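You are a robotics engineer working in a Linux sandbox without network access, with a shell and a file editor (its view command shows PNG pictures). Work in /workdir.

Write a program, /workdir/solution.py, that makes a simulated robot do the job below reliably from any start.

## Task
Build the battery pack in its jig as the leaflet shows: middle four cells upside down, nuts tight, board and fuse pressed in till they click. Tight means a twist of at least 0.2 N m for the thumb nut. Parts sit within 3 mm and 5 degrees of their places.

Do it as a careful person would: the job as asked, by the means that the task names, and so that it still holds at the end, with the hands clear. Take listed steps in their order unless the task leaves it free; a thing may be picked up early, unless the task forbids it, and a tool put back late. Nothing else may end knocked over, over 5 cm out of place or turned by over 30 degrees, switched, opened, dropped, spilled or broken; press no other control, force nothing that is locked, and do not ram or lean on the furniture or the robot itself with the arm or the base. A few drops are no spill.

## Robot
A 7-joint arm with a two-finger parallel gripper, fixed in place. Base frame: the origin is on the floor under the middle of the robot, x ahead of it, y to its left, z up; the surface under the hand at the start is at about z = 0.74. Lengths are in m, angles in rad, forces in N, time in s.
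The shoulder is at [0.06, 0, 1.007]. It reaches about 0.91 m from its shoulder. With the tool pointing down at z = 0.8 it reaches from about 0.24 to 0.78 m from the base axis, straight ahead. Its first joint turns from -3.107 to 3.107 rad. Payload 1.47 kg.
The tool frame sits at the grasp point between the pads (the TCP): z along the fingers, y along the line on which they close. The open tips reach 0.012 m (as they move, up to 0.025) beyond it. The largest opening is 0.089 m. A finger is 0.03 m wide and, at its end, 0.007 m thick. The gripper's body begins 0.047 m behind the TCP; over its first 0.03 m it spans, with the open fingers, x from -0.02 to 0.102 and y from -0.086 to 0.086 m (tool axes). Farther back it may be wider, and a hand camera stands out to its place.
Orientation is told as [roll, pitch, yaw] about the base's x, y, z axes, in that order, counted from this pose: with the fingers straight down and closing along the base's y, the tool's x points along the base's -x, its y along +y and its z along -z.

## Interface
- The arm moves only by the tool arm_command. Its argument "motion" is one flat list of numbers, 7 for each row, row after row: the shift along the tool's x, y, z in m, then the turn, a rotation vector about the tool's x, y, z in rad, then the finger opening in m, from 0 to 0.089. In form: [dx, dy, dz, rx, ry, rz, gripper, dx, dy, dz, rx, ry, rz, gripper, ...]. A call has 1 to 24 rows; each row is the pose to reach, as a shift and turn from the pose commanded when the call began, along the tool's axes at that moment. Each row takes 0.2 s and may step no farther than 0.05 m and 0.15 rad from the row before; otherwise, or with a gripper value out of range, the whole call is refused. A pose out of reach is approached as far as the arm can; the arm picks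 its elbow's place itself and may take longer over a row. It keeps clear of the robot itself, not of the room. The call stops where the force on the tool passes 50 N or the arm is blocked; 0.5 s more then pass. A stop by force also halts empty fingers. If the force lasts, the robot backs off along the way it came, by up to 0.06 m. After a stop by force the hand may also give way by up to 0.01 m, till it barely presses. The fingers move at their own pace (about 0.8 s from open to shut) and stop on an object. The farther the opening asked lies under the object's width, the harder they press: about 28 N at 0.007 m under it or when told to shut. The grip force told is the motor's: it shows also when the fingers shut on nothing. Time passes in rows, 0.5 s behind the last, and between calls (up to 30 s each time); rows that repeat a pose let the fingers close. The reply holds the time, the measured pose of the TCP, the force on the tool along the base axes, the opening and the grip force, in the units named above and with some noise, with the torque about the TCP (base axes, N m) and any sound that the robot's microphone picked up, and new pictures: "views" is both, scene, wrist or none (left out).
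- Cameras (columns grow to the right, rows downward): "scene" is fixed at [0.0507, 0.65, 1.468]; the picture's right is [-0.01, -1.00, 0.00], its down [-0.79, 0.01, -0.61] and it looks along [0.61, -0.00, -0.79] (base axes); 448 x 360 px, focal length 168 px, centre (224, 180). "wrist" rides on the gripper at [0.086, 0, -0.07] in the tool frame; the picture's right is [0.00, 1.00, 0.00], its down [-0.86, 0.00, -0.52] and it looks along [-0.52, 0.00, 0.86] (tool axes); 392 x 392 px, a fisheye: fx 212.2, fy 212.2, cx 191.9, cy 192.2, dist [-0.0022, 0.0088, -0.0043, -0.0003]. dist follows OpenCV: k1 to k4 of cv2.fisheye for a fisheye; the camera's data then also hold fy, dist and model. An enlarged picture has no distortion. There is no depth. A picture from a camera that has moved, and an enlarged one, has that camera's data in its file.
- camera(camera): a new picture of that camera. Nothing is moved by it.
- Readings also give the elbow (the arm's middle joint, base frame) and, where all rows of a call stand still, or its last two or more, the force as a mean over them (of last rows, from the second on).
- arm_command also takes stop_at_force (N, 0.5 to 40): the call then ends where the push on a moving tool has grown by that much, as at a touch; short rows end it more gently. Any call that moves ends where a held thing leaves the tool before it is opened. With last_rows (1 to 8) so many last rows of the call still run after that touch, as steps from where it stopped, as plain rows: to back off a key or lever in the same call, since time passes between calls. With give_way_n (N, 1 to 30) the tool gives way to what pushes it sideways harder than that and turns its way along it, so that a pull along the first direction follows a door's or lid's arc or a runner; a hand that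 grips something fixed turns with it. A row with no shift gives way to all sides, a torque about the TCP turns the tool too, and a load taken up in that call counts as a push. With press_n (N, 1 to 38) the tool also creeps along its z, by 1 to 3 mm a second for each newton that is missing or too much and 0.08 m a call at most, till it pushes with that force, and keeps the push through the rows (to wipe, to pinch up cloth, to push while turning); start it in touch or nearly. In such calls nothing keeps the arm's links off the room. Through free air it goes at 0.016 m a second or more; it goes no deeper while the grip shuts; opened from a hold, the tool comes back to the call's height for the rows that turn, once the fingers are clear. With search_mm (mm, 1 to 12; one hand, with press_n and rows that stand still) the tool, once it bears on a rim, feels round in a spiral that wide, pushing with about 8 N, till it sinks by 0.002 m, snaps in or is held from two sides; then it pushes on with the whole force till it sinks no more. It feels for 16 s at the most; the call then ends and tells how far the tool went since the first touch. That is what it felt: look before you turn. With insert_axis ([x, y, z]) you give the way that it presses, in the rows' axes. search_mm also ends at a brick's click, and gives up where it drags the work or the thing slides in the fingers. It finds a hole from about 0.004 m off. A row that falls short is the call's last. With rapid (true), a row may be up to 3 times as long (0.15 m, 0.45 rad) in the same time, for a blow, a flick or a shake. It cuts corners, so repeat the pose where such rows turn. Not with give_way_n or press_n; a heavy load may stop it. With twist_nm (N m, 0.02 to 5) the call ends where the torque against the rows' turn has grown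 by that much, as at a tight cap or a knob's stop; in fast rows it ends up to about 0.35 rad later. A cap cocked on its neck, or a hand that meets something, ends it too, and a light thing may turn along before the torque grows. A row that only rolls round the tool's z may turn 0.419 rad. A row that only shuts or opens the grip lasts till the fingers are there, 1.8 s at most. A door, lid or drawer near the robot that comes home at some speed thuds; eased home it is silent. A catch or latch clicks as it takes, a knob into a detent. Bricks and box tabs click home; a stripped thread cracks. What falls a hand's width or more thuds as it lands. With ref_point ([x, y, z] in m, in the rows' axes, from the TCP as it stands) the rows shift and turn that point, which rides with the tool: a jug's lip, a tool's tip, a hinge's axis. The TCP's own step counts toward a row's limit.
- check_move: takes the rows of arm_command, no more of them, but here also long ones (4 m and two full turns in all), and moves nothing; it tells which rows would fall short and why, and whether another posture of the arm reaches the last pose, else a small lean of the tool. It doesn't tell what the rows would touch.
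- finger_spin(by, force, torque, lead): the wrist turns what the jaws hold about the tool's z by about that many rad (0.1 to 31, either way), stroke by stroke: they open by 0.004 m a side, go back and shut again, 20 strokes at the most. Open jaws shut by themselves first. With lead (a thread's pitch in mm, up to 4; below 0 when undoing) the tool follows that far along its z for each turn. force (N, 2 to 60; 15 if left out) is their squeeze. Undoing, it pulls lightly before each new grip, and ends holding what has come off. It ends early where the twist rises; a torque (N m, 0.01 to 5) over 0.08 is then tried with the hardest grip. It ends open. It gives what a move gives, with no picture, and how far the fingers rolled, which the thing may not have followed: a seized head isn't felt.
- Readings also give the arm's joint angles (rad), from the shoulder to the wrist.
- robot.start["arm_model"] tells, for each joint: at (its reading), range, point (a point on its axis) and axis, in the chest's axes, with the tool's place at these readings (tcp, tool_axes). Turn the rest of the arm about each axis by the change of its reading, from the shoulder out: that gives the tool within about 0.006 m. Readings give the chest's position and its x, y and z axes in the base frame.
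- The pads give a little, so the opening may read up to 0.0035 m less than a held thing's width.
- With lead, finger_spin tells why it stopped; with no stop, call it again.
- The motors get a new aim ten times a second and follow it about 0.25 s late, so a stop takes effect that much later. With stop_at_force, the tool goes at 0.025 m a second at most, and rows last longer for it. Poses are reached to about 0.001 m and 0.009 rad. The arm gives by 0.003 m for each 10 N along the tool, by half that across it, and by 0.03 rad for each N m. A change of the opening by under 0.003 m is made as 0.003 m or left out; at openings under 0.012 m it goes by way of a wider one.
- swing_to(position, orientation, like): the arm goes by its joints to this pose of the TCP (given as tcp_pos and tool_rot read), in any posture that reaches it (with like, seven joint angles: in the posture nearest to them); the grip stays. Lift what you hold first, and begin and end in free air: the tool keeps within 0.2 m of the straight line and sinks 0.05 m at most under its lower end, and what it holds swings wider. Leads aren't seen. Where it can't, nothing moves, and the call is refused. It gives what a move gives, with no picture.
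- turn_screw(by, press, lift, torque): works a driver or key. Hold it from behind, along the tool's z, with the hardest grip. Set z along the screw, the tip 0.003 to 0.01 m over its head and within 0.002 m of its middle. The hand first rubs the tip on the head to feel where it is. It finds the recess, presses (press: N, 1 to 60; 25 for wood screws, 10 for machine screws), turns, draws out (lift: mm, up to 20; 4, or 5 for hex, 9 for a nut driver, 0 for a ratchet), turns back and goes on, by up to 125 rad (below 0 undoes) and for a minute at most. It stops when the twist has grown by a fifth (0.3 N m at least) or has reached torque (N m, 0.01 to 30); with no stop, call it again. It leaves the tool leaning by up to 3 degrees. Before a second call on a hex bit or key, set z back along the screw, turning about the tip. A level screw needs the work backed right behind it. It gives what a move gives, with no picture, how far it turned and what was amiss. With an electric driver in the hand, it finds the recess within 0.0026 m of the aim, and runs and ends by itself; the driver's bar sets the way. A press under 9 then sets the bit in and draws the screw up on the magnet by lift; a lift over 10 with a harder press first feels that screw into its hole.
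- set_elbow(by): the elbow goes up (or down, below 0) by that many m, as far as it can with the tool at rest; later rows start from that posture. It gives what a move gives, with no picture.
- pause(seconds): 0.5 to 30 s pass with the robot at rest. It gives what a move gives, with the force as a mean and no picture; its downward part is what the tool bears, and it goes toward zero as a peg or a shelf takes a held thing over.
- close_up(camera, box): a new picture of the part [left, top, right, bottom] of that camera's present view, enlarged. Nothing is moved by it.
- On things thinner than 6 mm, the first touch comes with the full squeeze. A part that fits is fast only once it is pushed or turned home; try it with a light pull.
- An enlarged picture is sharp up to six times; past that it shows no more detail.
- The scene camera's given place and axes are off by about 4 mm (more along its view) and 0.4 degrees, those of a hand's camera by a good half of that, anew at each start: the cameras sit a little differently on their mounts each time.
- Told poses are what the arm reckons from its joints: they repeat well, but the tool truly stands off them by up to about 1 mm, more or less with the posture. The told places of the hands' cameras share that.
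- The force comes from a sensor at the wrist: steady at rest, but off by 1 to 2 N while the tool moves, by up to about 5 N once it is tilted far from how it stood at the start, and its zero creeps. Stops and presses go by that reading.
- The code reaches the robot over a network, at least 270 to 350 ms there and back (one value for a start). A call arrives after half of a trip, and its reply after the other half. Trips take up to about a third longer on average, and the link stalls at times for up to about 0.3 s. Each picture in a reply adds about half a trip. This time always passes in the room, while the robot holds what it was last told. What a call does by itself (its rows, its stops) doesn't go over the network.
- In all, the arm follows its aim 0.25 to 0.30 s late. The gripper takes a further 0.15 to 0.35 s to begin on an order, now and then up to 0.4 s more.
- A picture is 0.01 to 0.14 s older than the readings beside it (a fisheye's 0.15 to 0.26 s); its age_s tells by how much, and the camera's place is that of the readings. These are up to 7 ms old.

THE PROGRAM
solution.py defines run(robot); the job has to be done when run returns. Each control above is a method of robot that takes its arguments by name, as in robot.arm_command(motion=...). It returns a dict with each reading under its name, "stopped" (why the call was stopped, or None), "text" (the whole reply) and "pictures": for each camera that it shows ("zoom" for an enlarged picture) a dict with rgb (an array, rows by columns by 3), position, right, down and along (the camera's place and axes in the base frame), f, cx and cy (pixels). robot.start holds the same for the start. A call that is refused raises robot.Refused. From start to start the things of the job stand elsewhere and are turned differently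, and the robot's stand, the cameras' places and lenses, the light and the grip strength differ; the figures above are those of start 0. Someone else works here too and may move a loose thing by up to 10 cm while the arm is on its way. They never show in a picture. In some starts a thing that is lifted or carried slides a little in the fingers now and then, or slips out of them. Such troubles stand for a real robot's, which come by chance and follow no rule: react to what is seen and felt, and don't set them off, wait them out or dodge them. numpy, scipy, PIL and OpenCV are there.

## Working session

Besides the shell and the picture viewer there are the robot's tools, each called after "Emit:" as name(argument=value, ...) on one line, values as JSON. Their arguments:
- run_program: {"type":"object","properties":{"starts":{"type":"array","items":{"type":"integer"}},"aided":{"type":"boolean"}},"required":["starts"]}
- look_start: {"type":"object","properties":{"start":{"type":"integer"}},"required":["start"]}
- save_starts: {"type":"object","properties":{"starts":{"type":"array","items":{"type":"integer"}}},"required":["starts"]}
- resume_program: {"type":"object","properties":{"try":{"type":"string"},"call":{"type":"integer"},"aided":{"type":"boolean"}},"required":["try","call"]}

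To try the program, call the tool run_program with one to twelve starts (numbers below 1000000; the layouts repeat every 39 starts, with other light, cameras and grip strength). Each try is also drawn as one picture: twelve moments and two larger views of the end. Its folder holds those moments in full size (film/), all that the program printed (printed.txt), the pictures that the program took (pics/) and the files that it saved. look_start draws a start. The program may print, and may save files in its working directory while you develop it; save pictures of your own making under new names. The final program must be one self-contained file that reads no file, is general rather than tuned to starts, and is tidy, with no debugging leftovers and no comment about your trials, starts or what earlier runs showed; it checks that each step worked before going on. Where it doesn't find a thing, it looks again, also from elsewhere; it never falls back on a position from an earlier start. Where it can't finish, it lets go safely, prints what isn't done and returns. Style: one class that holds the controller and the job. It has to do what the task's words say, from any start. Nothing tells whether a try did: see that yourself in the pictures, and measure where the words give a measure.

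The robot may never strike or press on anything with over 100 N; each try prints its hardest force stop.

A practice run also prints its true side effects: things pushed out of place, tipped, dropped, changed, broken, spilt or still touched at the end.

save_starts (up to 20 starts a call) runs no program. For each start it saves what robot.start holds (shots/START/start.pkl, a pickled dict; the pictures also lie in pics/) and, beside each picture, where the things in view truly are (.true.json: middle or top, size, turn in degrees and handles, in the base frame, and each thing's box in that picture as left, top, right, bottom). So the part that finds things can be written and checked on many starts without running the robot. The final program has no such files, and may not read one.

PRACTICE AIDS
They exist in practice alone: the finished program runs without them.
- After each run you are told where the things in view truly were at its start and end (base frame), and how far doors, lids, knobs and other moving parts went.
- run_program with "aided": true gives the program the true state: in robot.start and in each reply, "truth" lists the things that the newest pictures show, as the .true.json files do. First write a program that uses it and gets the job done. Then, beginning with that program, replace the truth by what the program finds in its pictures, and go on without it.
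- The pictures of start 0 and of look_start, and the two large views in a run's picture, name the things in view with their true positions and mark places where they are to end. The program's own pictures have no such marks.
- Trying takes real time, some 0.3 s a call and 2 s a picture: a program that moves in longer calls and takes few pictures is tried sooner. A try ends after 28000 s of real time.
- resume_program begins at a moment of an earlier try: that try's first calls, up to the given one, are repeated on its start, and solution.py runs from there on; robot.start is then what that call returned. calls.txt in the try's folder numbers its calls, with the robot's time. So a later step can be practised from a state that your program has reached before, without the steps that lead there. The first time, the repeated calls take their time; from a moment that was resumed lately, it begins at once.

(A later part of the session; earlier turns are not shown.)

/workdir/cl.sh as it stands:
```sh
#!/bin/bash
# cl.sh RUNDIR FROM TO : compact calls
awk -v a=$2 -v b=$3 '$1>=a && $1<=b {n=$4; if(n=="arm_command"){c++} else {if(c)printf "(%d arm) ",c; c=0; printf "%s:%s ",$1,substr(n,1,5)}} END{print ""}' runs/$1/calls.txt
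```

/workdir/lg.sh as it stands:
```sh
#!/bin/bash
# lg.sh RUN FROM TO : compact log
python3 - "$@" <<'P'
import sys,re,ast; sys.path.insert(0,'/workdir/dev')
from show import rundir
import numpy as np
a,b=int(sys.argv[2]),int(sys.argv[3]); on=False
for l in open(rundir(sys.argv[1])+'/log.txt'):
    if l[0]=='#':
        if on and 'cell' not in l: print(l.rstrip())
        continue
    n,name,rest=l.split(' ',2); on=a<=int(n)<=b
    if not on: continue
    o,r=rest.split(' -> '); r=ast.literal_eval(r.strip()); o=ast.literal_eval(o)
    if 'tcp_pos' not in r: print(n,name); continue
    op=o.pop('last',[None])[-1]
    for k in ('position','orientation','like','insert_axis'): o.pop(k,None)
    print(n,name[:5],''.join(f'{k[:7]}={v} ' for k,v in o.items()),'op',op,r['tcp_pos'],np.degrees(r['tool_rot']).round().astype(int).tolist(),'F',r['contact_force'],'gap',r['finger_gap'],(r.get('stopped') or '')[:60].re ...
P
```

```bash
cd /workdir; cat src/1_geom.py | sed -n 1,236p | grep -n "def slant_grasp" -A22; grep -n "def top_grasps" -A25 src/1_geom.py; grep -n "def fingertips_at" -A10 src/1_geom.py; cat ov.py | head -60; grep -n "" runs/046_start22/fits.txt | tail -12 | cut -c1-250
```

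```text
170:def slant_grasp(width, tilt, height, depth, frame=np.eye(4)):
171-    """A grasp by one corner of the fingers, which allows a quarter turn between lying and standing.
172-
173-    With the part LYING, the tool has this tilt, and the corner is its lowest point: at this height
174-    on the part's z axis and by depth below it (mm).
175-    """
176-    tool = tool_pose(0, 0, 0, np.pi if tilt > 0 else 0, tilt)
177-    corner = apply(tool, [-np.sign(tilt) * 0.015, 0, tip_of(width * MM)])
178-    shift = np.array([height, 0, -depth]) * MM - corner
179-    return SimpleNamespace(tool=frame @ inv(LYING) @ pose(*shift) @ tool, width=width * MM)
180-
181-
182-def fingertips_at(point, heading, tilt=0):
183-    """The tool's pose at which the shut fingers' lowest edge is at this point."""
184-    tool = tool_pose(0, 0, 0, heading, tilt)
185-    return pose(*point - apply(tool, [-np.sign(tilt) * 0.015, 0, tip_of(0)])) @ tool
186-
187-
188-LYING = pitch(90)
189-
190-
191-# ---------------------------------------------------------------- the arm
192-
153:def top_grasps(width, height, alongs=(0,), headings=(0, np.pi), leans=((0, 0),), frame=np.eye(4), deep=10):
154-    """Grasps from above, with the fingers' lowest point at this height in a frame of the part (mm).
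155-
156-    A grasp is the tool's pose in the part's frame and the width between the pads. A lean is a tilt
157-    and a roll, in degrees. The pads' lowest mm, by deep, are centred on the place along the frame's x.
158-    """
159-    grasps, tip = [], tip_of(width * MM) / MM
160-    for (tilt, roll), along, heading in product(leans, alongs, headings):
161-        tool = tool_pose(0, 0, 0, heading, tilt) @ twist([0, 0, 0, np.radians(roll), 0, 0])
162-        pad = apply(tool, grid(range(-15, 16), [0], tip - np.arange(20)))
163-        middle = pad[pad[:, 2] < pad[:, 2].min() + deep * MM].mean(0)
164-        lowest = apply(tool, grid((-15, 15), (-width / 2, width / 2), [tip]))[:, 2].min()
165-        shift = np.array([along, 0, height]) * MM - [*middle[:2], lowest]
166-        grasps.append(SimpleNamespace(tool=frame @ pose(*shift) @ tool, width=width * MM))
167-    return grasps
168-
169-
170-def slant_grasp(width, tilt, height, depth, frame=np.eye(4)):
171-    """A grasp by one corner of the fingers, which allows a quarter turn between lying and standing.
172-
173-    With the part LYING, the tool has this tilt, and the corner is its lowest point: at this height
174-    on the part's z axis and by depth below it (mm).
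175-    """
176-    tool = tool_pose(0, 0, 0, np.pi if tilt > 0 else 0, tilt)
177-    corner = apply(tool, [-np.sign(tilt) * 0.015, 0, tip_of(width * MM)])
178-    shift = np.array([height, 0, -depth]) * MM - corner
182:def fingertips_at(point, heading, tilt=0):
183-    """The tool's pose at which the shut fingers' lowest edge is at this point."""
184-    tool = tool_pose(0, 0, 0, heading, tilt)
185-    return pose(*point - apply(tool, [-np.sign(tilt) * 0.015, 0, tip_of(0)])) @ tool
186-
187-
188-LYING = pitch(90)
189-
190-
191-# ---------------------------------------------------------------- the arm
192-
#!/usr/bin/env python3
"ov.py RUN cols scale n... : overlays (dNNNN) or pictures (pNNN) by call number"
import sys,glob,cv2; sys.path.insert(0,'/workdir/dev')
from show import grid
from show import pic_of,rundir
run=rundir(sys.argv[1]); fs=[]
for a in sys.argv[4:]:
    if a[0]=='p': fs+=[pic_of(run)[int(a[1:])]]
    elif a.isdigit(): fs+=sorted(glob.glob('%s/d%04d_*.jpg'%(run,int(a))))
    else: fs+=sorted(glob.glob('%s/d*_%s_*.jpg'%(run,a)))
ims=[cv2.resize(cv2.imread(f),(784,784),interpolation=cv2.INTER_CUBIC)[...,::-1] for f in fs]
grid(ims,'/workdir/pics/a.png',int(sys.argv[2]),float(sys.argv[3]),[f.split('/')[-1][:-4] for f in fs])
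79:  [558] measure circuit board share 1.00 change [ 0.1 -0.   0.1] [-0.  0.  0.] at [0.6626 0.2864 0.7495] | vs fused circui [0.6 0.4 0.5] tilt 0
80:  [566] hold circuit board share 0.78 change [-1.1  0.7 -0.4] [-0.3  0.2  0.1] at [0.4405 0.34   0.8629] | vs fused circui [0.5 1.  0.9] tilt 0
81:  [589] sits circuit board share 0.98 change [ 0.9 -0.9  0.1] [ 0.  -0.  -0.1] at [0.4419 0.3381 0.841 ] | vs fused circui [-0.1  1.1 -0. ] tilt 0
82:  [590] sits circuit board share 0.98 change [0.1 0.  0. ] [0. 0. 0.] at [0.4419 0.3381 0.841 ] | vs fused circui [-0.1  1.1 -0. ] tilt 0
83:  [594] measure fuse share 1.00 change [ 2.8 -2.2 -0. ] [ 0. -0. 16.] at [0.6972 0.2126 0.7421] | vs flat fuse [0.2 0.6 0.1] tilt 87
84:  [603] hold fuse share 0.81 change [-2.6  0.4  1.7] [-0.5 -0.8 -0.1] at [0.3424 0.2562 0.8005] | vs flat fuse [ 1.4 -0.8 -2.5] tilt 87
85:  [612] measure fuse share 1.00 change [-0.8  2.3  0. ] [ 0.   0.  -0.4] at [0.3405 0.2601 0.7421] | vs flat fuse [0.5 0.1 0.1] tilt 87
86:  [621] hold fuse share 0.73 change [0.1 0.5 0.1] [-1.3 -0.4 -0.1] at [0.4536 0.3271 0.864 ] | vs flat fuse [0.6 0.1 0. ] tilt 1
87:  [622] hold fuse share 0.73 change [-0. -0.  0.] [0. 0. 0.] at [0.4536 0.3272 0.8643] | vs flat fuse [0.6 0.2 0.3] tilt 1
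88:  [622] socket fuse socket share 0.96 change [-0.1 -0.1  0.2] [ 0. -0. -0.] at [0.4533 0.3267 0.8418] | vs fused circui [ 11.3 -10.3   0.8] tilt 0
89:  [650] sits fuse share 0.13 change [-0.  0.  0.] [0. 0. 0.] at [0.4532 0.3267 0.8523] | vs flat fuse [-8.8  5.7  5.3] tilt 74
90:  [652] sits fuse share 0.04 change [-0.  0.  0.] [0. 0. 0.] at [0.4532 0.3267 0.8523] | vs flat fuse [-8.8  5.7  5.3] tilt 74
```

```bash
cd /workdir; ./lg.sh 46.22 590 655 | cut -c1-200
```

```text
590 close_up
591 swing  op None [0.6997, 0.2149, 0.898] [0, 0, -139] F [-0.1, 0.8, 0.3] gap 0.0501  
592 arm_c rows=3  op 0.05 [0.6992, 0.2154, 0.8256] [0, 0, -139] F [0.0, 1.0, 0.3] gap 0.0501  
593 camera
594 close_up
595 arm_c rows=7  op 0.032 [0.6992, 0.2155, 0.7964] [0, 0, -123] F [0.0, 1.0, 0.5] gap 0.0319  
596 arm_c stop_at=6 rows=11  op 0.032 [0.6994, 0.2156, 0.766] [0, 0, -123] F [-0.1, 1.0, 0.4] gap 0.0319  
597 arm_c rows=1  op 0.007 [0.6995, 0.2156, 0.7662] [0, 0, -123] F [0.0, 1.1, 0.5] gap 0.0193  
598 arm_c rows=4  op 0.007 [0.6991, 0.2156, 0.7911] [0, 0, -123] F [-0.2, 0.8, 0.3] gap 0.0193  
599 arm_c rows=4  op 0.007 [0.6992, 0.2159, 0.9026] [0, 0, -123] F [0.2, 1.0, 0.3] gap 0.0193  
600 swing  op None [0.3391, 0.2606, 0.9022] [0, 0, -60] F [0.1, 0.8, 0.3] gap 0.0193  
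601 arm_c rows=3  op 0.007 [0.3393, 0.261, 0.8265] [0, 0, -60] F [-0.1, 1.0, 0.1] gap 0.0193  
602 camera
603 close_up
604 arm_c rows=1  op 0.007 [0.3381, 0.2626, 0.7977] [0, 1, -60] F [0.0, 0.8, -0.1] gap 0.0193  
605 arm_c stop_at=3 rows=17  op 0.007 [0.3383, 0.2633, 0.7663] [0, 1, -60] F [0.0, 0.9, 0.3] gap 0.0193 STOP 17: changed by as much  
606 arm_c rows=1  op 0.029 [0.3383, 0.2633, 0.7663] [0, 1, -60] F [0.1, 1.0, 0.3] gap 0.0291  
607 arm_c rows=2  op 0.029 [0.3378, 0.2626, 0.7866] [-1, 1, -60] F [0.0, 1.0, 0.2] gap 0.0291  
608 arm_c rows=4  op 0.05 [0.3388, 0.2633, 0.9001] [-1, 1, -60] F [0.0, 1.0, -0.1] gap 0.0504  
609 swing  op None [0.332, 0.2749, 0.8994] [0, 59, 120] F [-0.8, 0.4, 1.2] gap 0.0504  
610 arm_c rows=3  op 0.05 [0.3319, 0.2747, 0.8263] [0, 60, 120] F [-1.2, 0.2, 1.3] gap 0.0504  
611 camera
612 close_up
613 arm_c rows=5  op 0.032 [0.3308, 0.2776, 0.7964] [0, 59, 120] F [-1.0, 0.3, 1.1] gap 0.0325  
614 arm_c stop_at=6 rows=11  op 0.032 [0.3309, 0.2774, 0.7667] [0, 59, 120] F [-1.1, 0.6, 0.9] gap 0.0325  
615 arm_c rows=1  op 0.007 [0.3309, 0.2774, 0.7666] [0, 59, 120] F [-1.0, 0.6, 1.1] gap 0.0193  
616 arm_c rows=4  op 0.007 [0.3308, 0.2772, 0.7915] [0, 60, 120] F [-1.0, 0.5, 0.8] gap 0.0193  
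617 arm_c rows=4  op 0.007 [0.3303, 0.2778, 0.903] [0, 59, 120] F [-1.0, 0.7, 1.1] gap 0.0193  
618 swing  op None [0.4009, 0.2934, 0.926] [28, 11, 131] F [-0.7, 0.3, 0.9] gap 0.0193  
619 swing  op None [0.4697, 0.3106, 0.9058] [0, -28, 135] F [0.5, 0.8, 0.4] gap 0.0193  
620 arm_c rows=1  op 0.007 [0.4698, 0.3097, 0.8852] [0, -28, 135] F [0.4, 0.4, 0.8] gap 0.0193  
621 close_up
622 close_up
623 arm_c rows=6  op 0.007 [0.4702, 0.3104, 0.8804] [-1, -28, 135] F [0.5, 0.7, 0.6] gap 0.0193  
624 arm_c rows=6  op 0.007 [0.4695, 0.3097, 0.8803] [-1, -28, 135] F [0.6, 0.8, 0.4] gap 0.0193  
625 arm_c rows=6  op 0.007 [0.4701, 0.3098, 0.8794] [-1, -28, 135] F [0.5, 0.8, 0.3] gap 0.0193  
626 arm_c stop_at=3 rows=5  op 0.007 [0.4706, 0.3097, 0.8768] [-1, -28, 135] F [0.2, 0.7, 2.0] gap 0.0193 STOP 5: changed by as much a 
627 arm_c rows=1  op 0.007 [0.4706, 0.3099, 0.8757] [-1, -28, 135] F [0.6, -0.9, 4.4] gap 0.0193  
628 arm_c rows=1  op 0.007 [0.4706, 0.3099, 0.8757] [-2, -28, 135] F [1.1, -1.5, 7.5] gap 0.0193  
629 arm_c rows=1  op 0.007 [0.4706, 0.3099, 0.8756] [-2, -28, 135] F [0.6, -1.9, 9.3] gap 0.0193  
630 arm_c rows=1  op 0.007 [0.4705, 0.3098, 0.8756] [-2, -28, 135] F [1.4, -2.0, 10.5] gap 0.0193  
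631 arm_c rows=1  op 0.007 [0.4705, 0.3098, 0.8756] [-2, -28, 135] F [0.9, -2.5, 12.1] gap 0.0193  
632 arm_c rows=1  op 0.007 [0.4705, 0.3098, 0.8755] [-2, -28, 135] F [0.4, -3.0, 14.0] gap 0.0193  
633 arm_c rows=1  op 0.007 [0.4703, 0.3098, 0.8755] [-2, -28, 135] F [1.3, -2.7, 14.8] gap 0.0193  
634 arm_c rows=1  op 0.007 [0.4703, 0.3098, 0.8755] [-2, -28, 135] F [1.2, -3.0, 14.9] gap 0.0193  
635 arm_c rows=1  op 0.007 [0.4703, 0.3098, 0.8754] [-2, -28, 135] F [0.6, -3.3, 16.7] gap 0.0193  
636 arm_c rows=1  op 0.007 [0.4701, 0.3097, 0.8752] [-2, -28, 135] F [1.4, -3.5, 17.7] gap 0.0193  
637 arm_c rows=1  op 0.007 [0.4701, 0.3097, 0.8752] [-2, -28, 135] F [1.3, -3.4, 17.7] gap 0.0193  
638 arm_c rows=1  op 0.007 [0.47, 0.3097, 0.8753] [-2, -28, 135] F [1.0, -3.7, 19.6] gap 0.0193  
639 arm_c rows=1  op 0.007 [0.47, 0.3096, 0.8752] [-2, -28, 135] F [0.3, -4.3, 21.3] gap 0.0193  
640 arm_c rows=1  op 0.007 [0.47, 0.3096, 0.8752] [-2, -28, 135] F [0.2, -4.3, 21.3] gap 0.0193  
641 arm_c rows=1  op 0.007 [0.4696, 0.3094, 0.8744] [-2, -28, 135] F [-0.7, -4.9, 22.9] gap 0.0193  
642 arm_c rows=1  op 0.007 [0.4692, 0.3096, 0.8739] [-2, -28, 135] F [-2.1, -5.8, 24.5] gap 0.0193  
643 arm_c rows=1  op 0.007 [0.4691, 0.3099, 0.8734] [-2, -28, 135] F [-2.5, -5.8, 25.4] gap 0.0193  
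644 arm_c rows=1  op 0.007 [0.4692, 0.3099, 0.8717] [-2, -28, 135] F [-3.3, -6.0, 24.0] gap 0.0193  
645 arm_c rows=1  op 0.007 [0.469, 0.3101, 0.8718] [-2, -28, 135] F [0.1, -0.5, 8.2] gap 0.0193  
646 arm_c rows=1  op 0.025 [0.4686, 0.3099, 0.8732] [-2, -28, 135] F [0.5, 0.6, 0.3] gap 0.0252  
647 arm_c rows=2  op 0.025 [0.4678, 0.31, 0.8878] [-1, -28, 135] F [0.1, 0.6, 0.2] gap 0.0252  
648 arm_c rows=1  op 0.025 [0.4679, 0.3092, 0.8936] [-2, -28, 135] F [0.4, 0.6, 0.3] gap 0.0252  
649 arm_c rows=2  op 0.05 [0.4677, 0.3095, 0.9332] [-2, -28, 135] F [0.3, 0.7, 0.4] gap 0.0501  
650 close_up
651 swing  op None [0.4509, 0.3306, 0.9733] [0, 15, 134] F [-0.2, 1.0, 0.3] gap 0.0501  
652 close_up
653 arm_c rows=1  op 0.089 [0.451, 0.3304, 0.9732] [0, 15, 134] F [-0.2, 1.0, 0.3] gap 0.0888  
654 camera
655 arm_c rows=1  op 0.089 [0.451, 0.3304, 0.9732] [0, 15, 134] F [0.0, 1.0, 0.1] gap 0.0888  
```

```bash
cd /workdir; ls runs | sed 's/_.*//' | uniq -c | tr '\n' ' '; echo; for d in runs/0[34]*; do if grep -q "plug" $d/dbg.txt 2>/dev/null; then echo "== $d: $(grep '   plug' $d/dbg.txt | grep -v eased | sed -e 's/   plug //' -e 's/False//' -e 's/  */ /g' -e 's/\[ /[/g' | awk '{printf "%s | ", $0}' | cut -c1-420)"; fi; done | tail -45
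```

```text
      1 002       1 003       1 004       1 005       1 006       1 007       4 008       1 009       1 010       1 011       1 012       1 013       4 014       6 015       6 016       1 017      10 018       4 019       3 020       6 021       1 022       1 023       1 024       1 025       1 026      12 027      12 028       1 029       1 030       1 031      12 032       1 033      12 034       3 035       1 036       2 037      12 038       4 039       4 040       4 041       1 042       6 043       1 044      10 045       4 046 
== runs/032_start41: 0 settled [-0.17 0.12 9.43] | 12 [-0.77 -0.57 5.02] [-3.9 2. 11. ]  | 15 [-0.75 -0.51 4.87] [-5.5 1.2 13.9]  | 18 [-0.45 0.03 0.02] [-5.9 -1.5 7.8] True | 
== runs/032_start43: 0 settled [0.11 -0.25 9.81] | 12 [0.34 -0.62 5.49] [-0.3 -1. 9.6]  | 15 [0.17 -0.63 4.78] [0.8 0.8 13.5]  | 18 [0.25 -0.59 4.49] [-0. 1. 16.2]  | 21 [0.2 -0.58 2.81] [0.4 2.1 19.1]  | 24 [0.43 -0.49 -0.54] [-0.2 -1.3 15.7] True | 
== runs/032_start44: 0 settled [-0.06 -0.05 9.13] | 12 [0.26 -0.44 4.62] [1.1 2. 10.5]  | 15 [0.41 -0.47 3.52] [0.8 0.5 13.4]  | 18 [0.32 -0.51 2.52] [1.5 -0.1 16. ]  | 21 [0.82 -0.12 -0.33] [0.8 1.2 15.5] True | 
== runs/032_start46: 0 settled [-0.01 0.13 9.93] | 12 [-0.11 -1.03 4.87] [-1.2 0.4 10.9]  | 15 [-0.12 -1.07 4.71] [-1.8 -0.3 13.7]  | 18 [-0.15 -0.89 4.59] [-2.3 -1.1 16.2]  | 21 [-0.03 -0.88 4.49] [-2.5 0.6 19.7]  | 24 [0.48 -0.22 -1.26] [-2.5 -0. 16.1] True | 
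== runs/032_start50: 0 settled [0.25 0.09 9.79] | 12 [-0.16 -0.62 4.67] [0.2 -0.3 9.6]  | 15 [-0. -0.62 3.22] [-0.1 -0.7 13.2]  | 18 [0.44 -0.17 -0.33] [-0.9 -0.5 12.1] True | 
== runs/032_start53: 0 settled [0.13 -0.07 8.7 ] | 12 [-0.27 -0.93 4.57] [-2.2 -0.4 9.6]  | 15 [-0.35 -0.91 4.52] [-2.5 1.3 13. ]  | 18 [-0.22 -0.89 4.36] [-3.1 0.5 15.8]  | 21 [-0.14 0.01 -0.63] [-3. -0.7 9.7] True | 
== runs/032_start55: 0 settled [-0.12 0.09 10.11] | 12 [-0.38 0.41 7.97] [-2.1 -2.5 11.1]  | 0.8 settled [0.19 0.17 9.86] | 12 [0.05 0.42 8.06] [0.8 -0.6 10. ]  | -0.8 settled [0.23 -0.18 8.41] | 12 [0.13 0.3 7.89] [1.6 -3.1 11. ]  | 0 settled [-0.07 0.69 10.89] | 12 [-0.16 0.59 10.84] [-3.3 0. 10.1]  | 0.8 settled [0.14 0.58 11.41] | 12 [0.07 0.3 11.54] [-8.4 -2.6 9.7]  | -0.8 settled [-1.16 0.48 12.24] | 12 [-1.21 1.4 12.06] [-3.6 7.2 
== runs/032_start56: 0 settled [-0.12 0.03 9.32] | 12 [-0.39 -0.74 4.13] [-1.8 2.1 10.1]  | 15 [0.02 -0.57 2.88] [-2.1 -0.7 14.1]  | 18 [0.08 -0.6 2.53] [-2.1 -0.1 15.7]  | 21 [0.22 -0.39 1.93] [-2.8 0.2 18.2]  | 
== runs/032_start57: 0 settled [-0.07 0. 9. ] | 12 [-0.34 -0.57 2.58] [-2.6 0.2 10.6]  | 15 [0.07 -0.73 2.03] [-3. 0.8 12.2]  | 
== runs/032_start78: 0 settled [0.22 0.3 9.96] | 12 [-0.16 -0.37 4.66] [-1. 2. 10.]  | 15 [-0.1 -0.5 4.7] [-1.4 2.6 13. ]  | 18 [-0.13 -0.48 4.18] [-2.1 3. 15.9]  | 21 [-0.36 0.37 -0.79] [-2.3 -0.9 10.3] True | 
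== runs/032_start91: 0 settled [-0.15 -0.2 9.6 ] | 12 [-0.4 -0.8 5.03] [-1.6 -1.2 9.7]  | 15 [-0.13 -0.77 4.78] [-2.5 -0.6 12.6]  | 18 [0.21 -0.88 3.27] [-1.9 -0.5 16.8]  | 21 [0.24 -0.83 2.69] [-1.8 0.8 19.5]  | 24 [0.34 -0.66 -0.99] [-1.2 -1.3 17.2] True | 
== runs/033_start58: 0 settled [-0.15 0.17 9.76] | 12 [0.61 -0.61 3.05] [1.5 0.3 11. ]  | 15 [0.81 -0.46 2.55] [1.6 -1.1 12.8]  | 18 [0.91 -0.09 -1.05] [2.1 -0.8 12.2] True | 
== runs/034_start79: 0 settled [-0.08 0.06 9.7 ] | 12 [0.06 -0.54 5.57] [0.4 0.4 9.6]  | 15 [0.12 -0.68 4.92] [-0.3 2.1 12.7]  | 18 [0.15 -0.84 4.55] [-0.3 2.1 15.9]  | 21 [0.04 -0.61 4.37] [0.1 1.9 19. ]  | 24 [0.4 -0.35 -0.68] [-1.2 0.6 17. ] True | 
== runs/034_start80: 0 settled [-0.25 -0.19 9.41] | 12 [-0.37 -0.84 4.76] [-2. 2.3 9.8]  | 15 [-0.1 -0.26 4.21] [-3.7 2.4 14.5]  | 18 [0.21 -0.07 -0.29] [-2.4 -0.9 8.4] True | 
== runs/034_start81: 0 settled [0.14 0.08 10.06] | 12 [-0.57 -0.94 4.61] [-1.6 0.6 9.7]  | 15 [-0.5 -0.76 4.31] [-3.3 0.1 13.6]  | 18 [-0.37 -0.69 4.16] [-3.6 -0.8 16.1]  | 21 [-0.44 -0.76 4.16] [-4.3 2. 19.9]  | 24 [-0.38 -0.74 4.11] [-4.2 3.2 21.6]  | 27 [-0.08 0.04 -1.49] [-4.6 -1.1 14.7] True | 
== runs/034_start82: 0 settled [0.24 0.13 9.21] | 12 [-0.17 -0.6 4.89] [-1.7 -0.1 10.8]  | 15 [-0.17 -0.49 3.69] [-2.5 0.5 12.9]  | 18 [0.11 -0.46 -0.11] [-2.2 -0.2 12. ] True | 
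== runs/034_start83: 0 settled [0.14 0.08 8.69] | 12 [0.3 -0.47 4.53] [0.6 3. 10.1]  | 15 [0.21 -0.33 4.58] [-0.1 2.5 13. ]  | 18 [0.17 -0.25 4.4 ] [-0.2 4.3 16.3]  | 21 [0.51 0.26 -0.77] [-0. 0.4 11.6] True | 
== runs/034_start84: 0 settled [0.2 -0.2 9.81] | 12 [0.49 -0.97 5.16] [1.8 0.9 9.9]  | 15 [0.22 -0.47 4.53] [2.5 0.1 13.1]  | 18 [0.24 -0.1 -0.26] [1.3 -0.3 11.6] True | 
== runs/034_start85: 0 settled [0.33 -0.09 9.96] | 12 [1.01 -0.62 4.23] [2.3 0.5 9.7]  | 15 [0.84 -0.8 3.93] [2.6 -0.2 12.6]  | 18 [0.8 -0.56 2.45] [2.5 1.3 15.9]  | 21 [1.07 -0.18 -0.92] [2.9 -0.4 12.6] True | 
== runs/034_start87: 0 settled [0.03 0.02 9.35] | 12 [-0.48 -0.81 4.21] [-2.8 0. 9.6]  | 15 [-0.44 -0.59 2.58] [-4.4 -0.1 13.7]  | 18 [-0.39 -0.69 2.33] [-5. -0.3 15.6]  | 21 [-0.39 -0.69 2.03] [-4.8 0. 16.9]  | 
== runs/034_start88: 0 settled [-0.08 -0.12 9.78] | 12 [0.14 -0.5 5.86] [-0.7 0.3 9.8]  | 15 [0.17 -0.48 5.58] [-1.5 -0.5 12.6]  | 18 [0.06 -0.68 5.11] [-1.3 1.2 15.7]  | 21 [0.12 -0.66 5.06] [-1.1 2.7 18.6]  | 24 [0.18 -0.12 4.31] [-2. 4.8 22.9]  | 27 [0.63 -0.26 -1.64] [-2.1 0.1 16.6] True | 
== runs/034_start94: 0 settled [0.14 -0.24 9.6 ] | 12 [0.29 -0.83 6.03] [1.8 0.2 10.8]  | 15 [0.32 -0.87 5.75] [1.4 -0.9 13. ]  | 18 [0.59 -0.85 5.3 ] [1.3 0.8 15.8]  | 21 [0.53 -0.82 5.2 ] [0.6 2. 19.1]  | 24 [0.37 -0.68 3.25] [0.9 2.5 21.7]  | 27 [0.87 -0.68 -0.55] [1.1 1.7 21.7] True | 
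== runs/034_start97: 0 settled [0.24 -0.21 9.02] | 12 [-0.14 -0.68 4.31] [-1.7 1.3 9.6]  | 15 [-0.08 -0.72 3.86] [-2. 2.2 14.2]  | 18 [0.02 -0.2 2.56] [-2.6 1.8 15.9]  | 21 [0.22 -0.35 -1.04] [-2.4 -0. 13.4] True | 
== runs/038_start120: 0 settled [-0.03 0.32 8.72] | 12 [-0.02 -0.57 5.54] [-0. 0.6 10.2]  | 15 [0.01 -0.65 5.56] [-0.9 1.8 13.2]  | 18 [-0.25 -0.73 5.59] [-0.3 1.7 15.8]  | 21 [-0.25 -0.76 5.49] [-1.8 3.2 19. ]  | 24 [-0.12 -0.45 5.23] [-2.1 2.9 21.6]  | 27 [-0.24 0.16 -0.56] [-2.4 0.6 15.5] True | 
== runs/038_start121: 0 settled [-0.02 0.13 9.63] | 12 [0.2 -0.37 3.34] [-0.6 1.1 10.3]  | 15 [0.06 -0.05 0.05] [-0.8 -1.8 9.2] True | 
== runs/038_start123: 0 settled [-0.31 -0.02 8.94] | 12 [-0.26 -0.55 3.23] [-1.1 0.6 9.6]  | 15 [-0.24 -0.71 2.4 ] [-0.1 0.4 13.4]  | 18 [-0.03 -0.7 -0.9 ] [-1.1 -0.2 11. ] True | 
== runs/038_start124: 0 settled [-0.32 0.06 9.73] | 12 [-0.16 -0.99 4.45] [-2.7 -0.9 11.2]  | 15 [-0.1 -1.07 4.39] [-2.6 -0.1 13.1]  | 18 [-0.11 -0.9 4.14] [-3.7 1.7 17.8]  | 21 [-0.12 -0.94 4.09] [-3. 0.8 19. ]  | 24 [-0.05 0.26 1.74] [-3.8 2.1 18.3]  | 
== runs/038_start125: 0 settled [-0.09 -0.29 9.26] | 12 [-0.24 -0.89 4.71] [-2.9 -1.2 10.2]  | 15 [-0.21 -0.88 4.23] [-2.8 -0.1 13.3]  | 18 [-0.15 -0.6 3.78] [-3.6 0.8 17. ]  | 21 [-0.09 -0.56 3.73] [-3.5 1.6 18.8]  | 24 [0.34 -0.44 -1.32] [-3.2 -0.4 15.1] True | 
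== runs/038_start126: 0 settled [0.05 0.01 9.41] | 12 [0.17 -0.48 4.79] [0.1 1.7 10.7]  | 15 [0.1 -0.43 4.69] [-0.6 2.8 13.8]  | 18 [0.19 -0.51 4.64] [-0.3 2.1 16.6]  | 21 [0.15 -0.42 4.56] [-0.9 3.4 19.9]  | 24 [0.22 0.34 -0.76] [-1. 0.3 12.8] True | 
== runs/038_start127: 0 settled [0.07 0.12 9.98] | 12 [0.15 -0.75 4.95] [0. -0.7 10.6]  | 15 [0.13 -0.68 4.8 ] [0.4 -0.8 13.4]  | 18 [0.13 -0.73 4.8 ] [-0.5 0.2 15.8]  | 21 [0.19 -0.75 4.75] [-0.5 1.6 18.9]  | 24 [0.22 -0.18 4.48] [-1.2 3.7 23. ]  | 27 [-0.64 0.53 1.07] [-2.4 7.7 22.9]  | 
== runs/038_start129: 0 settled [-0.19 0.15 9.54] | 12 [0.09 -0.64 4.81] [0.8 0.3 10.4]  | 15 [0.38 -0.75 3.41] [-0. 0.4 13. ]  | 18 [0.57 -0.69 3.01] [0.6 -0.2 15.8]  | 21 [0.65 -0.56 -0.34] [0.1 1.1 15.3] True | 
== runs/038_start130: 0 settled [-0.29 0.11 9.44] | 12 [0.24 -0.64 3.93] [0.2 1.1 10.5]  | 15 [0.17 -0.85 2.43] [-0.1 0.4 13. ]  | 18 [0.13 -0.96 2.05] [-0.2 0.8 14.2]  | 
== runs/038_start131: 0 settled [0.02 -0.03 9.74] | 12 [-0.27 -0.7 5.09] [-3.3 -0.3 10.4]  | 15 [-0.18 -0.87 4.86] [-3.4 1.1 14.3]  | 18 [-0.05 -0.65 4.61] [-3.7 1.7 16.1]  | 21 [-0.01 -0.53 4.38] [-4.1 1.5 19. ]  | 24 [0.4 0.28 2.23] [-3.8 3.3 19.6]  | 
== runs/038_start132: 0 settled [0.16 -0.07 9.37] | 12 [0.16 -0.63 3.09] [0.1 -0.4 10.2]  | 15 [0.08 -0.35 -0.31] [-0.4 -1.7 9.4] True | 
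== runs/046_start20: 0 settled [0.02 -0.24 9.43] | 12 [0.29 -0.51 4.8 ] [0.2 -0.1 9.6]  | 15 [0.31 -0.44 4.38] [0.3 1.8 13.4]  | 18 [0.36 -0.31 0. ] [-0.8 -0.3 9.6] True | 
== runs/046_start21: 0 settled [0.26 -0.1 9.7 ] | 12 [0.17 -0.58 4.87] [0.4 -0.2 10.7]  | 15 [0.17 -0.6 4.57] [-0.3 0.7 13.7]  | 18 [0.2 -0.38 3.3 ] [-0.3 -0.4 15.8]  | 21 [0.13 -0.52 2.9 ] [-1.1 0.7 19.1]  | 24 [0.67 -0.32 -0.93] [-0.9 0.2 16.5] True | 
== runs/046_start22: 0 settled [-0.29 0.02 9.01] | 12 [-0.54 -0.56 5.24] [-2.6 1.3 10.2]  | 15 [-0.48 -0.52 5.18] [-2.6 2.7 13.7]  | 18 [-0.27 -0.48 5.13] [-3. 2.8 16.4]  | 21 [-0.13 -0.27 5.03] [-3.6 2.8 19.3]  | 24 [-0.03 0.28 4.16] [-3.2 4.9 22.6]  | 27 [0.79 0.38 3.25] [-2.6 6.8 25.1]  | 30 [0.72 0.35 1.55] [-2.2 7.5 23.7]  | 
```

```bash
cd /workdir; ./ov.py 46.22 3 0.6 p621 622 p650 p652
```

```text
(no output)
```

View /workdir/pics/a.png

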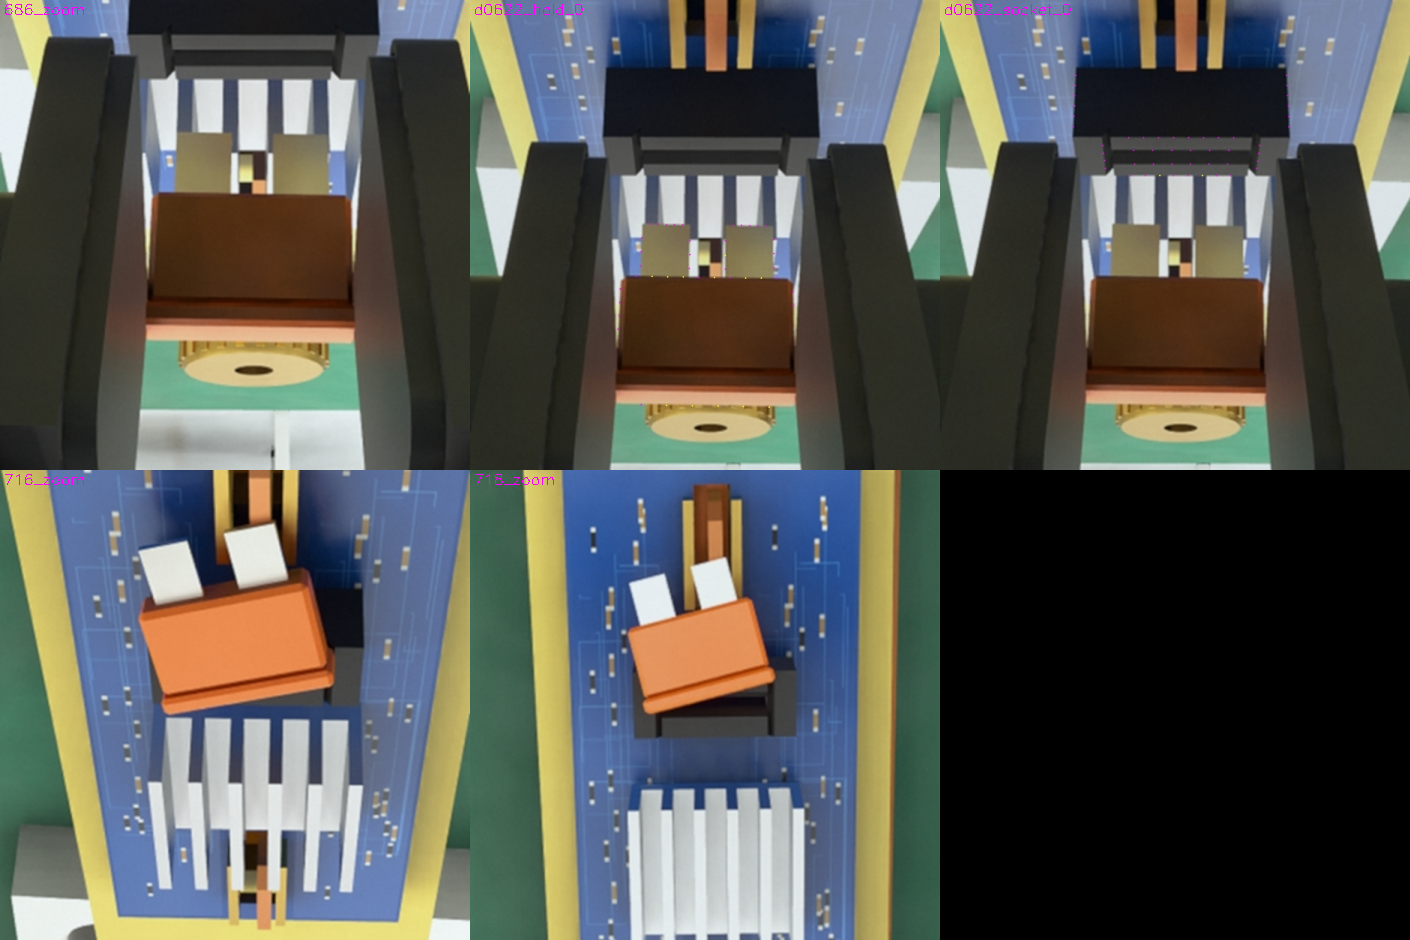

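```bash
cd /workdir; for r in 032_start56 032_start57 034_start87 038_start124 038_start127 038_start130 038_start131; do echo "== $r"; sed -n '/step 21/,$p' runs/$r/dbg.txt | grep -v "hold\|measure" | tail -n +3 | cut -c1-170 | tail -12; done
```

```text
== 032_start56
   plug 15 [ 0.02 -0.57  2.88] [-2.1 -0.7 14.1] False
   plug 18 [ 0.08 -0.6   2.53] [-2.1 -0.1 15.7] False
   plug 21 [ 0.22 -0.39  1.93] [-2.8  0.2 18.2] False
   plug eased [ 0.24 -0.3   1.94] [ 0.4 -3.5  7.2] False
  [560] sits fuse share 0.83 change [-0.7  0.9  0.3] [ 0. -0. -0.] at [0.415  0.3617 0.8525] | vs short copper [-16.   14.7  18.5] tilt 0
   fingertips 0.0037
   push 12 [0.4167 0.3614 0.8864] [-1.3  0.1  9.7] False
  [570] arm_command [0.4158, 0.3611, 0.8821] F [-1.2, -0.1, 16.3] gap 0.0 {'heard': 'snap'}
   push 23 [0.4159 0.3611 0.8821] [-2.5 -1.5 21. ] True
  [581] sits fuse share 0.96 change [-0.  -0.5 -3.3] [0. 0. 0.] at [0.415  0.3612 0.8492] | vs short copper [-16.   14.2  15.2] tilt 0
== end call 581 t 1391.3 cpu 52
   cells 0
== 032_start57
   plug 12 [-0.34 -0.57  2.58] [-2.6  0.2 10.6] False
   plug 15 [ 0.07 -0.73  2.03] [-3.   0.8 12.2] False
   plug eased [ 0.06 -0.67  2.05] [-1.3 -2.1  7.5] False
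  [587] sits fuse share 0.83 change [0.2 0.3 0. ] [-0.   0.  -0.1] at [0.381  0.3971 0.8521] | vs short copper [-15.   15.1  18.1] tilt 0
   fingertips 0.0028
   push 12 [0.3818 0.3977 0.8854] [-1.3 -0.5 10. ] False
  [594] arm_command [0.3809, 0.3972, 0.8826] F [-1.2, -1.0, 10.1] gap 0.0 {'heard': 'snap'}
   push 23 [0.381  0.3973 0.8824] [-3.  -3.9 21.2] True
  [607] sits fuse share 1.00 change [-0.3  0.3 -3. ] [ 0.  -0.   0.1] at [0.3807 0.3974 0.849 ] | vs short copper [-15.3  15.4  15. ] tilt 0
== end call 607 t 1437.0 cpu 54
   cells 0
== 034_start87
   plug 15 [-0.44 -0.59  2.58] [-4.4 -0.1 13.7] False
   plug 18 [-0.39 -0.69  2.33] [-5.  -0.3 15.6] False
   plug 21 [-0.39 -0.69  2.03] [-4.8  0.  16.9] False
   plug eased [-0.33 -0.57  2.05] [-2.9 -1.3  6.2] False
  [619] sits fuse share 0.93 change [-1.2  1.   0.4] [ 0.  -0.   0.1] at [0.4492 0.3271 0.8526] | vs short copper [-15.8  17.1  18.6] tilt 0
   fingertips 0.0043
   push 12 [0.4509 0.3269 0.887 ] [0.2 0.5 9.6] False
  [629] arm_command [0.4505, 0.3263, 0.8828] F [0.3, 0.1, 15.5] gap 0.0 {'heard': 'snap'}
   push 23 [0.4506 0.3264 0.8827] [-1.7 -1.9 20.7] True
  [636] sits fuse share 1.00 change [ 0.8 -1.1 -3.4] [ 0.   0.  -0.1] at [0.4499 0.326  0.8492] | vs short copper [-15.1  15.   15.2] tilt 0
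== end call 636 t 1465.1 cpu 67
   cells 0
== 038_start124
   plug 18 [-0.11 -0.9   4.14] [-3.7  1.7 17.8] False
   plug 21 [-0.12 -0.94  4.09] [-3.   0.8 19. ] False
   plug 24 [-0.05  0.26  1.74] [-3.8  2.1 18.3] False
   plug eased [-0.02  0.29  1.8 ] [-1.5 -0.7  6. ] False
  [622] sits fuse share 0.80 change [-1.1  1.6  0.1] [ 1.6 -1.2  0.1] at [0.3795 0.3983 0.8525] | vs flat fuse [-0.5  1.3 -1.5] tilt 4
   fingertips 0.0045
   push 12 [0.3818 0.398  0.887 ] [ 0.5 -0.1 10.3] False
  [633] arm_command [0.3812, 0.3966, 0.8829] F [3.2, 1.2, 16.4] gap 0.0 {'heard': 'snap'}
   push 23 [0.3814 0.3966 0.8828] [ 0.9 -1.7 21.5] True
  [640] sits fuse share 1.00 change [ 0.2 -1.4 -3.1] [-1.5  1.2 -0.2] at [0.38   0.3971 0.8495] | vs flat fuse [-0.   0.1  0.5] tilt 0
== end call 640 t 1440.4 cpu 57
   cells 0
== 038_start127
   plug 24 [ 0.22 -0.18  4.48] [-1.2  3.7 23. ] False
   plug 27 [-0.64  0.53  1.07] [-2.4  7.7 22.9] False
   plug eased [-0.91  0.79  0.55] [ 0.1 -0.1  5.9] False
  [592] sits fuse share 0.81 change [-0.9  1.6  0.1] [ 1.9 -2.   0.1] at [0.5222 0.3992 0.8529]
   fingertips 0.0035
   push 12 [0.5242 0.3987 0.8867] [-2.  -2.1  9.3] False
   push 23 [0.5246 0.3986 0.8866] [-4.5 -3.2 20.7] False
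  [605] arm_command [0.5246, 0.3986, 0.8829] F [-1.5, -0.7, 1.2] gap 0.0 {'stopped': 'stopped in row 1: the force on the tool passed its limit at 50 N (the readi', 'heard
   push 34 [0.5245 0.3985 0.8823] [-5.  -5.1 31.3] True
  [621] sits fuse share 1.00 change [ 1.3 -1.  -3. ] [-1.9  2.  -0.1] at [0.5238 0.3985 0.8499] | vs short copper [-15.2  16.5  15.9] tilt 0
== end call 621 t 1399.1 cpu 56
   cells 0
== 038_start130
   plug 12 [ 0.24 -0.64  3.93] [ 0.2  1.1 10.5] False
   plug 15 [ 0.17 -0.85  2.43] [-0.1  0.4 13. ] False
   plug 18 [ 0.13 -0.96  2.05] [-0.2  0.8 14.2] False
   plug eased [ 0.12 -0.87  2.03] [ 0.1 -1.4  5.9] False
  [595] sits fuse share 0.83 change [-0.   1.   0.2] [0. 0. 0.] at [0.4512 0.3981 0.8531] | vs short copper [-14.8  17.1  19.1] tilt 0
   fingertips 0.0038
   push 12 [0.4517 0.3983 0.8872] [-0.3 -0.2 11.1] False
  [604] arm_command [0.452, 0.3979, 0.8835] F [-1.1, -1.4, 14.2] gap 0.0 {'heard': 'snap'}
   push 23 [0.452  0.398  0.8834] [-2.1 -3.  21. ] True
  [613] sits fuse share 1.00 change [ 0.5 -0.7 -3.1] [0. 0. 0.] at [0.4517 0.3974 0.8501] | vs short copper [-14.3  16.4  16.1] tilt 0
== end call 613 t 1495.6 cpu 60
   cells 0
== 038_start131
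   plug 18 [-0.05 -0.65  4.61] [-3.7  1.7 16.1] False
   plug 21 [-0.01 -0.53  4.38] [-4.1  1.5 19. ] False
   plug 24 [0.4  0.28 2.23] [-3.8  3.3 19.6] False
   plug eased [0.46 0.37 2.19] [-1.6 -0.4  6.8] False
  [631] sits fuse share 0.94 change [-0.3  1.3  0.2] [0. 0. 0.] at [0.3808 0.3992 0.8529] | vs short copper [-15.2  17.2  18.9] tilt 0
   fingertips 0.0045
   push 12 [0.3819 0.3986 0.8875] [ 0.8 -0.9 10.2] False
  [642] arm_command [0.3813, 0.3973, 0.8826] F [0.0, -1.3, 16.8] gap 0.0 {'heard': 'snap'}
   push 23 [0.3813 0.3976 0.8826] [-1.7 -3.2 20.9] True
  [649] sits fuse share 1.00 change [-0.3 -0.1 -3.3] [ 0.  -0.  -0.2] at [0.3804 0.3991 0.8496] | vs short copper [-15.6  17.1  15.6] tilt 0
== end call 649 t 1513.1 cpu 63
   cells 0
```

```bash
cd /workdir; ls runs/045_start27 runs/045_start22 | head -30; ./cl.sh runs/045_start27 0 9999 | grep -n "" | tail -175 | head -75 | cut -c1-190
```

```text
runs/045_start22:
calls.txt
film
film.png
pics
printed.txt
solution.py

runs/045_start27:
calls.txt
film
film.png
pics
printed.txt
solution.pyawk: fatal: cannot open file `runs/runs/045_start27/calls.txt' for reading: No such file or directory
```

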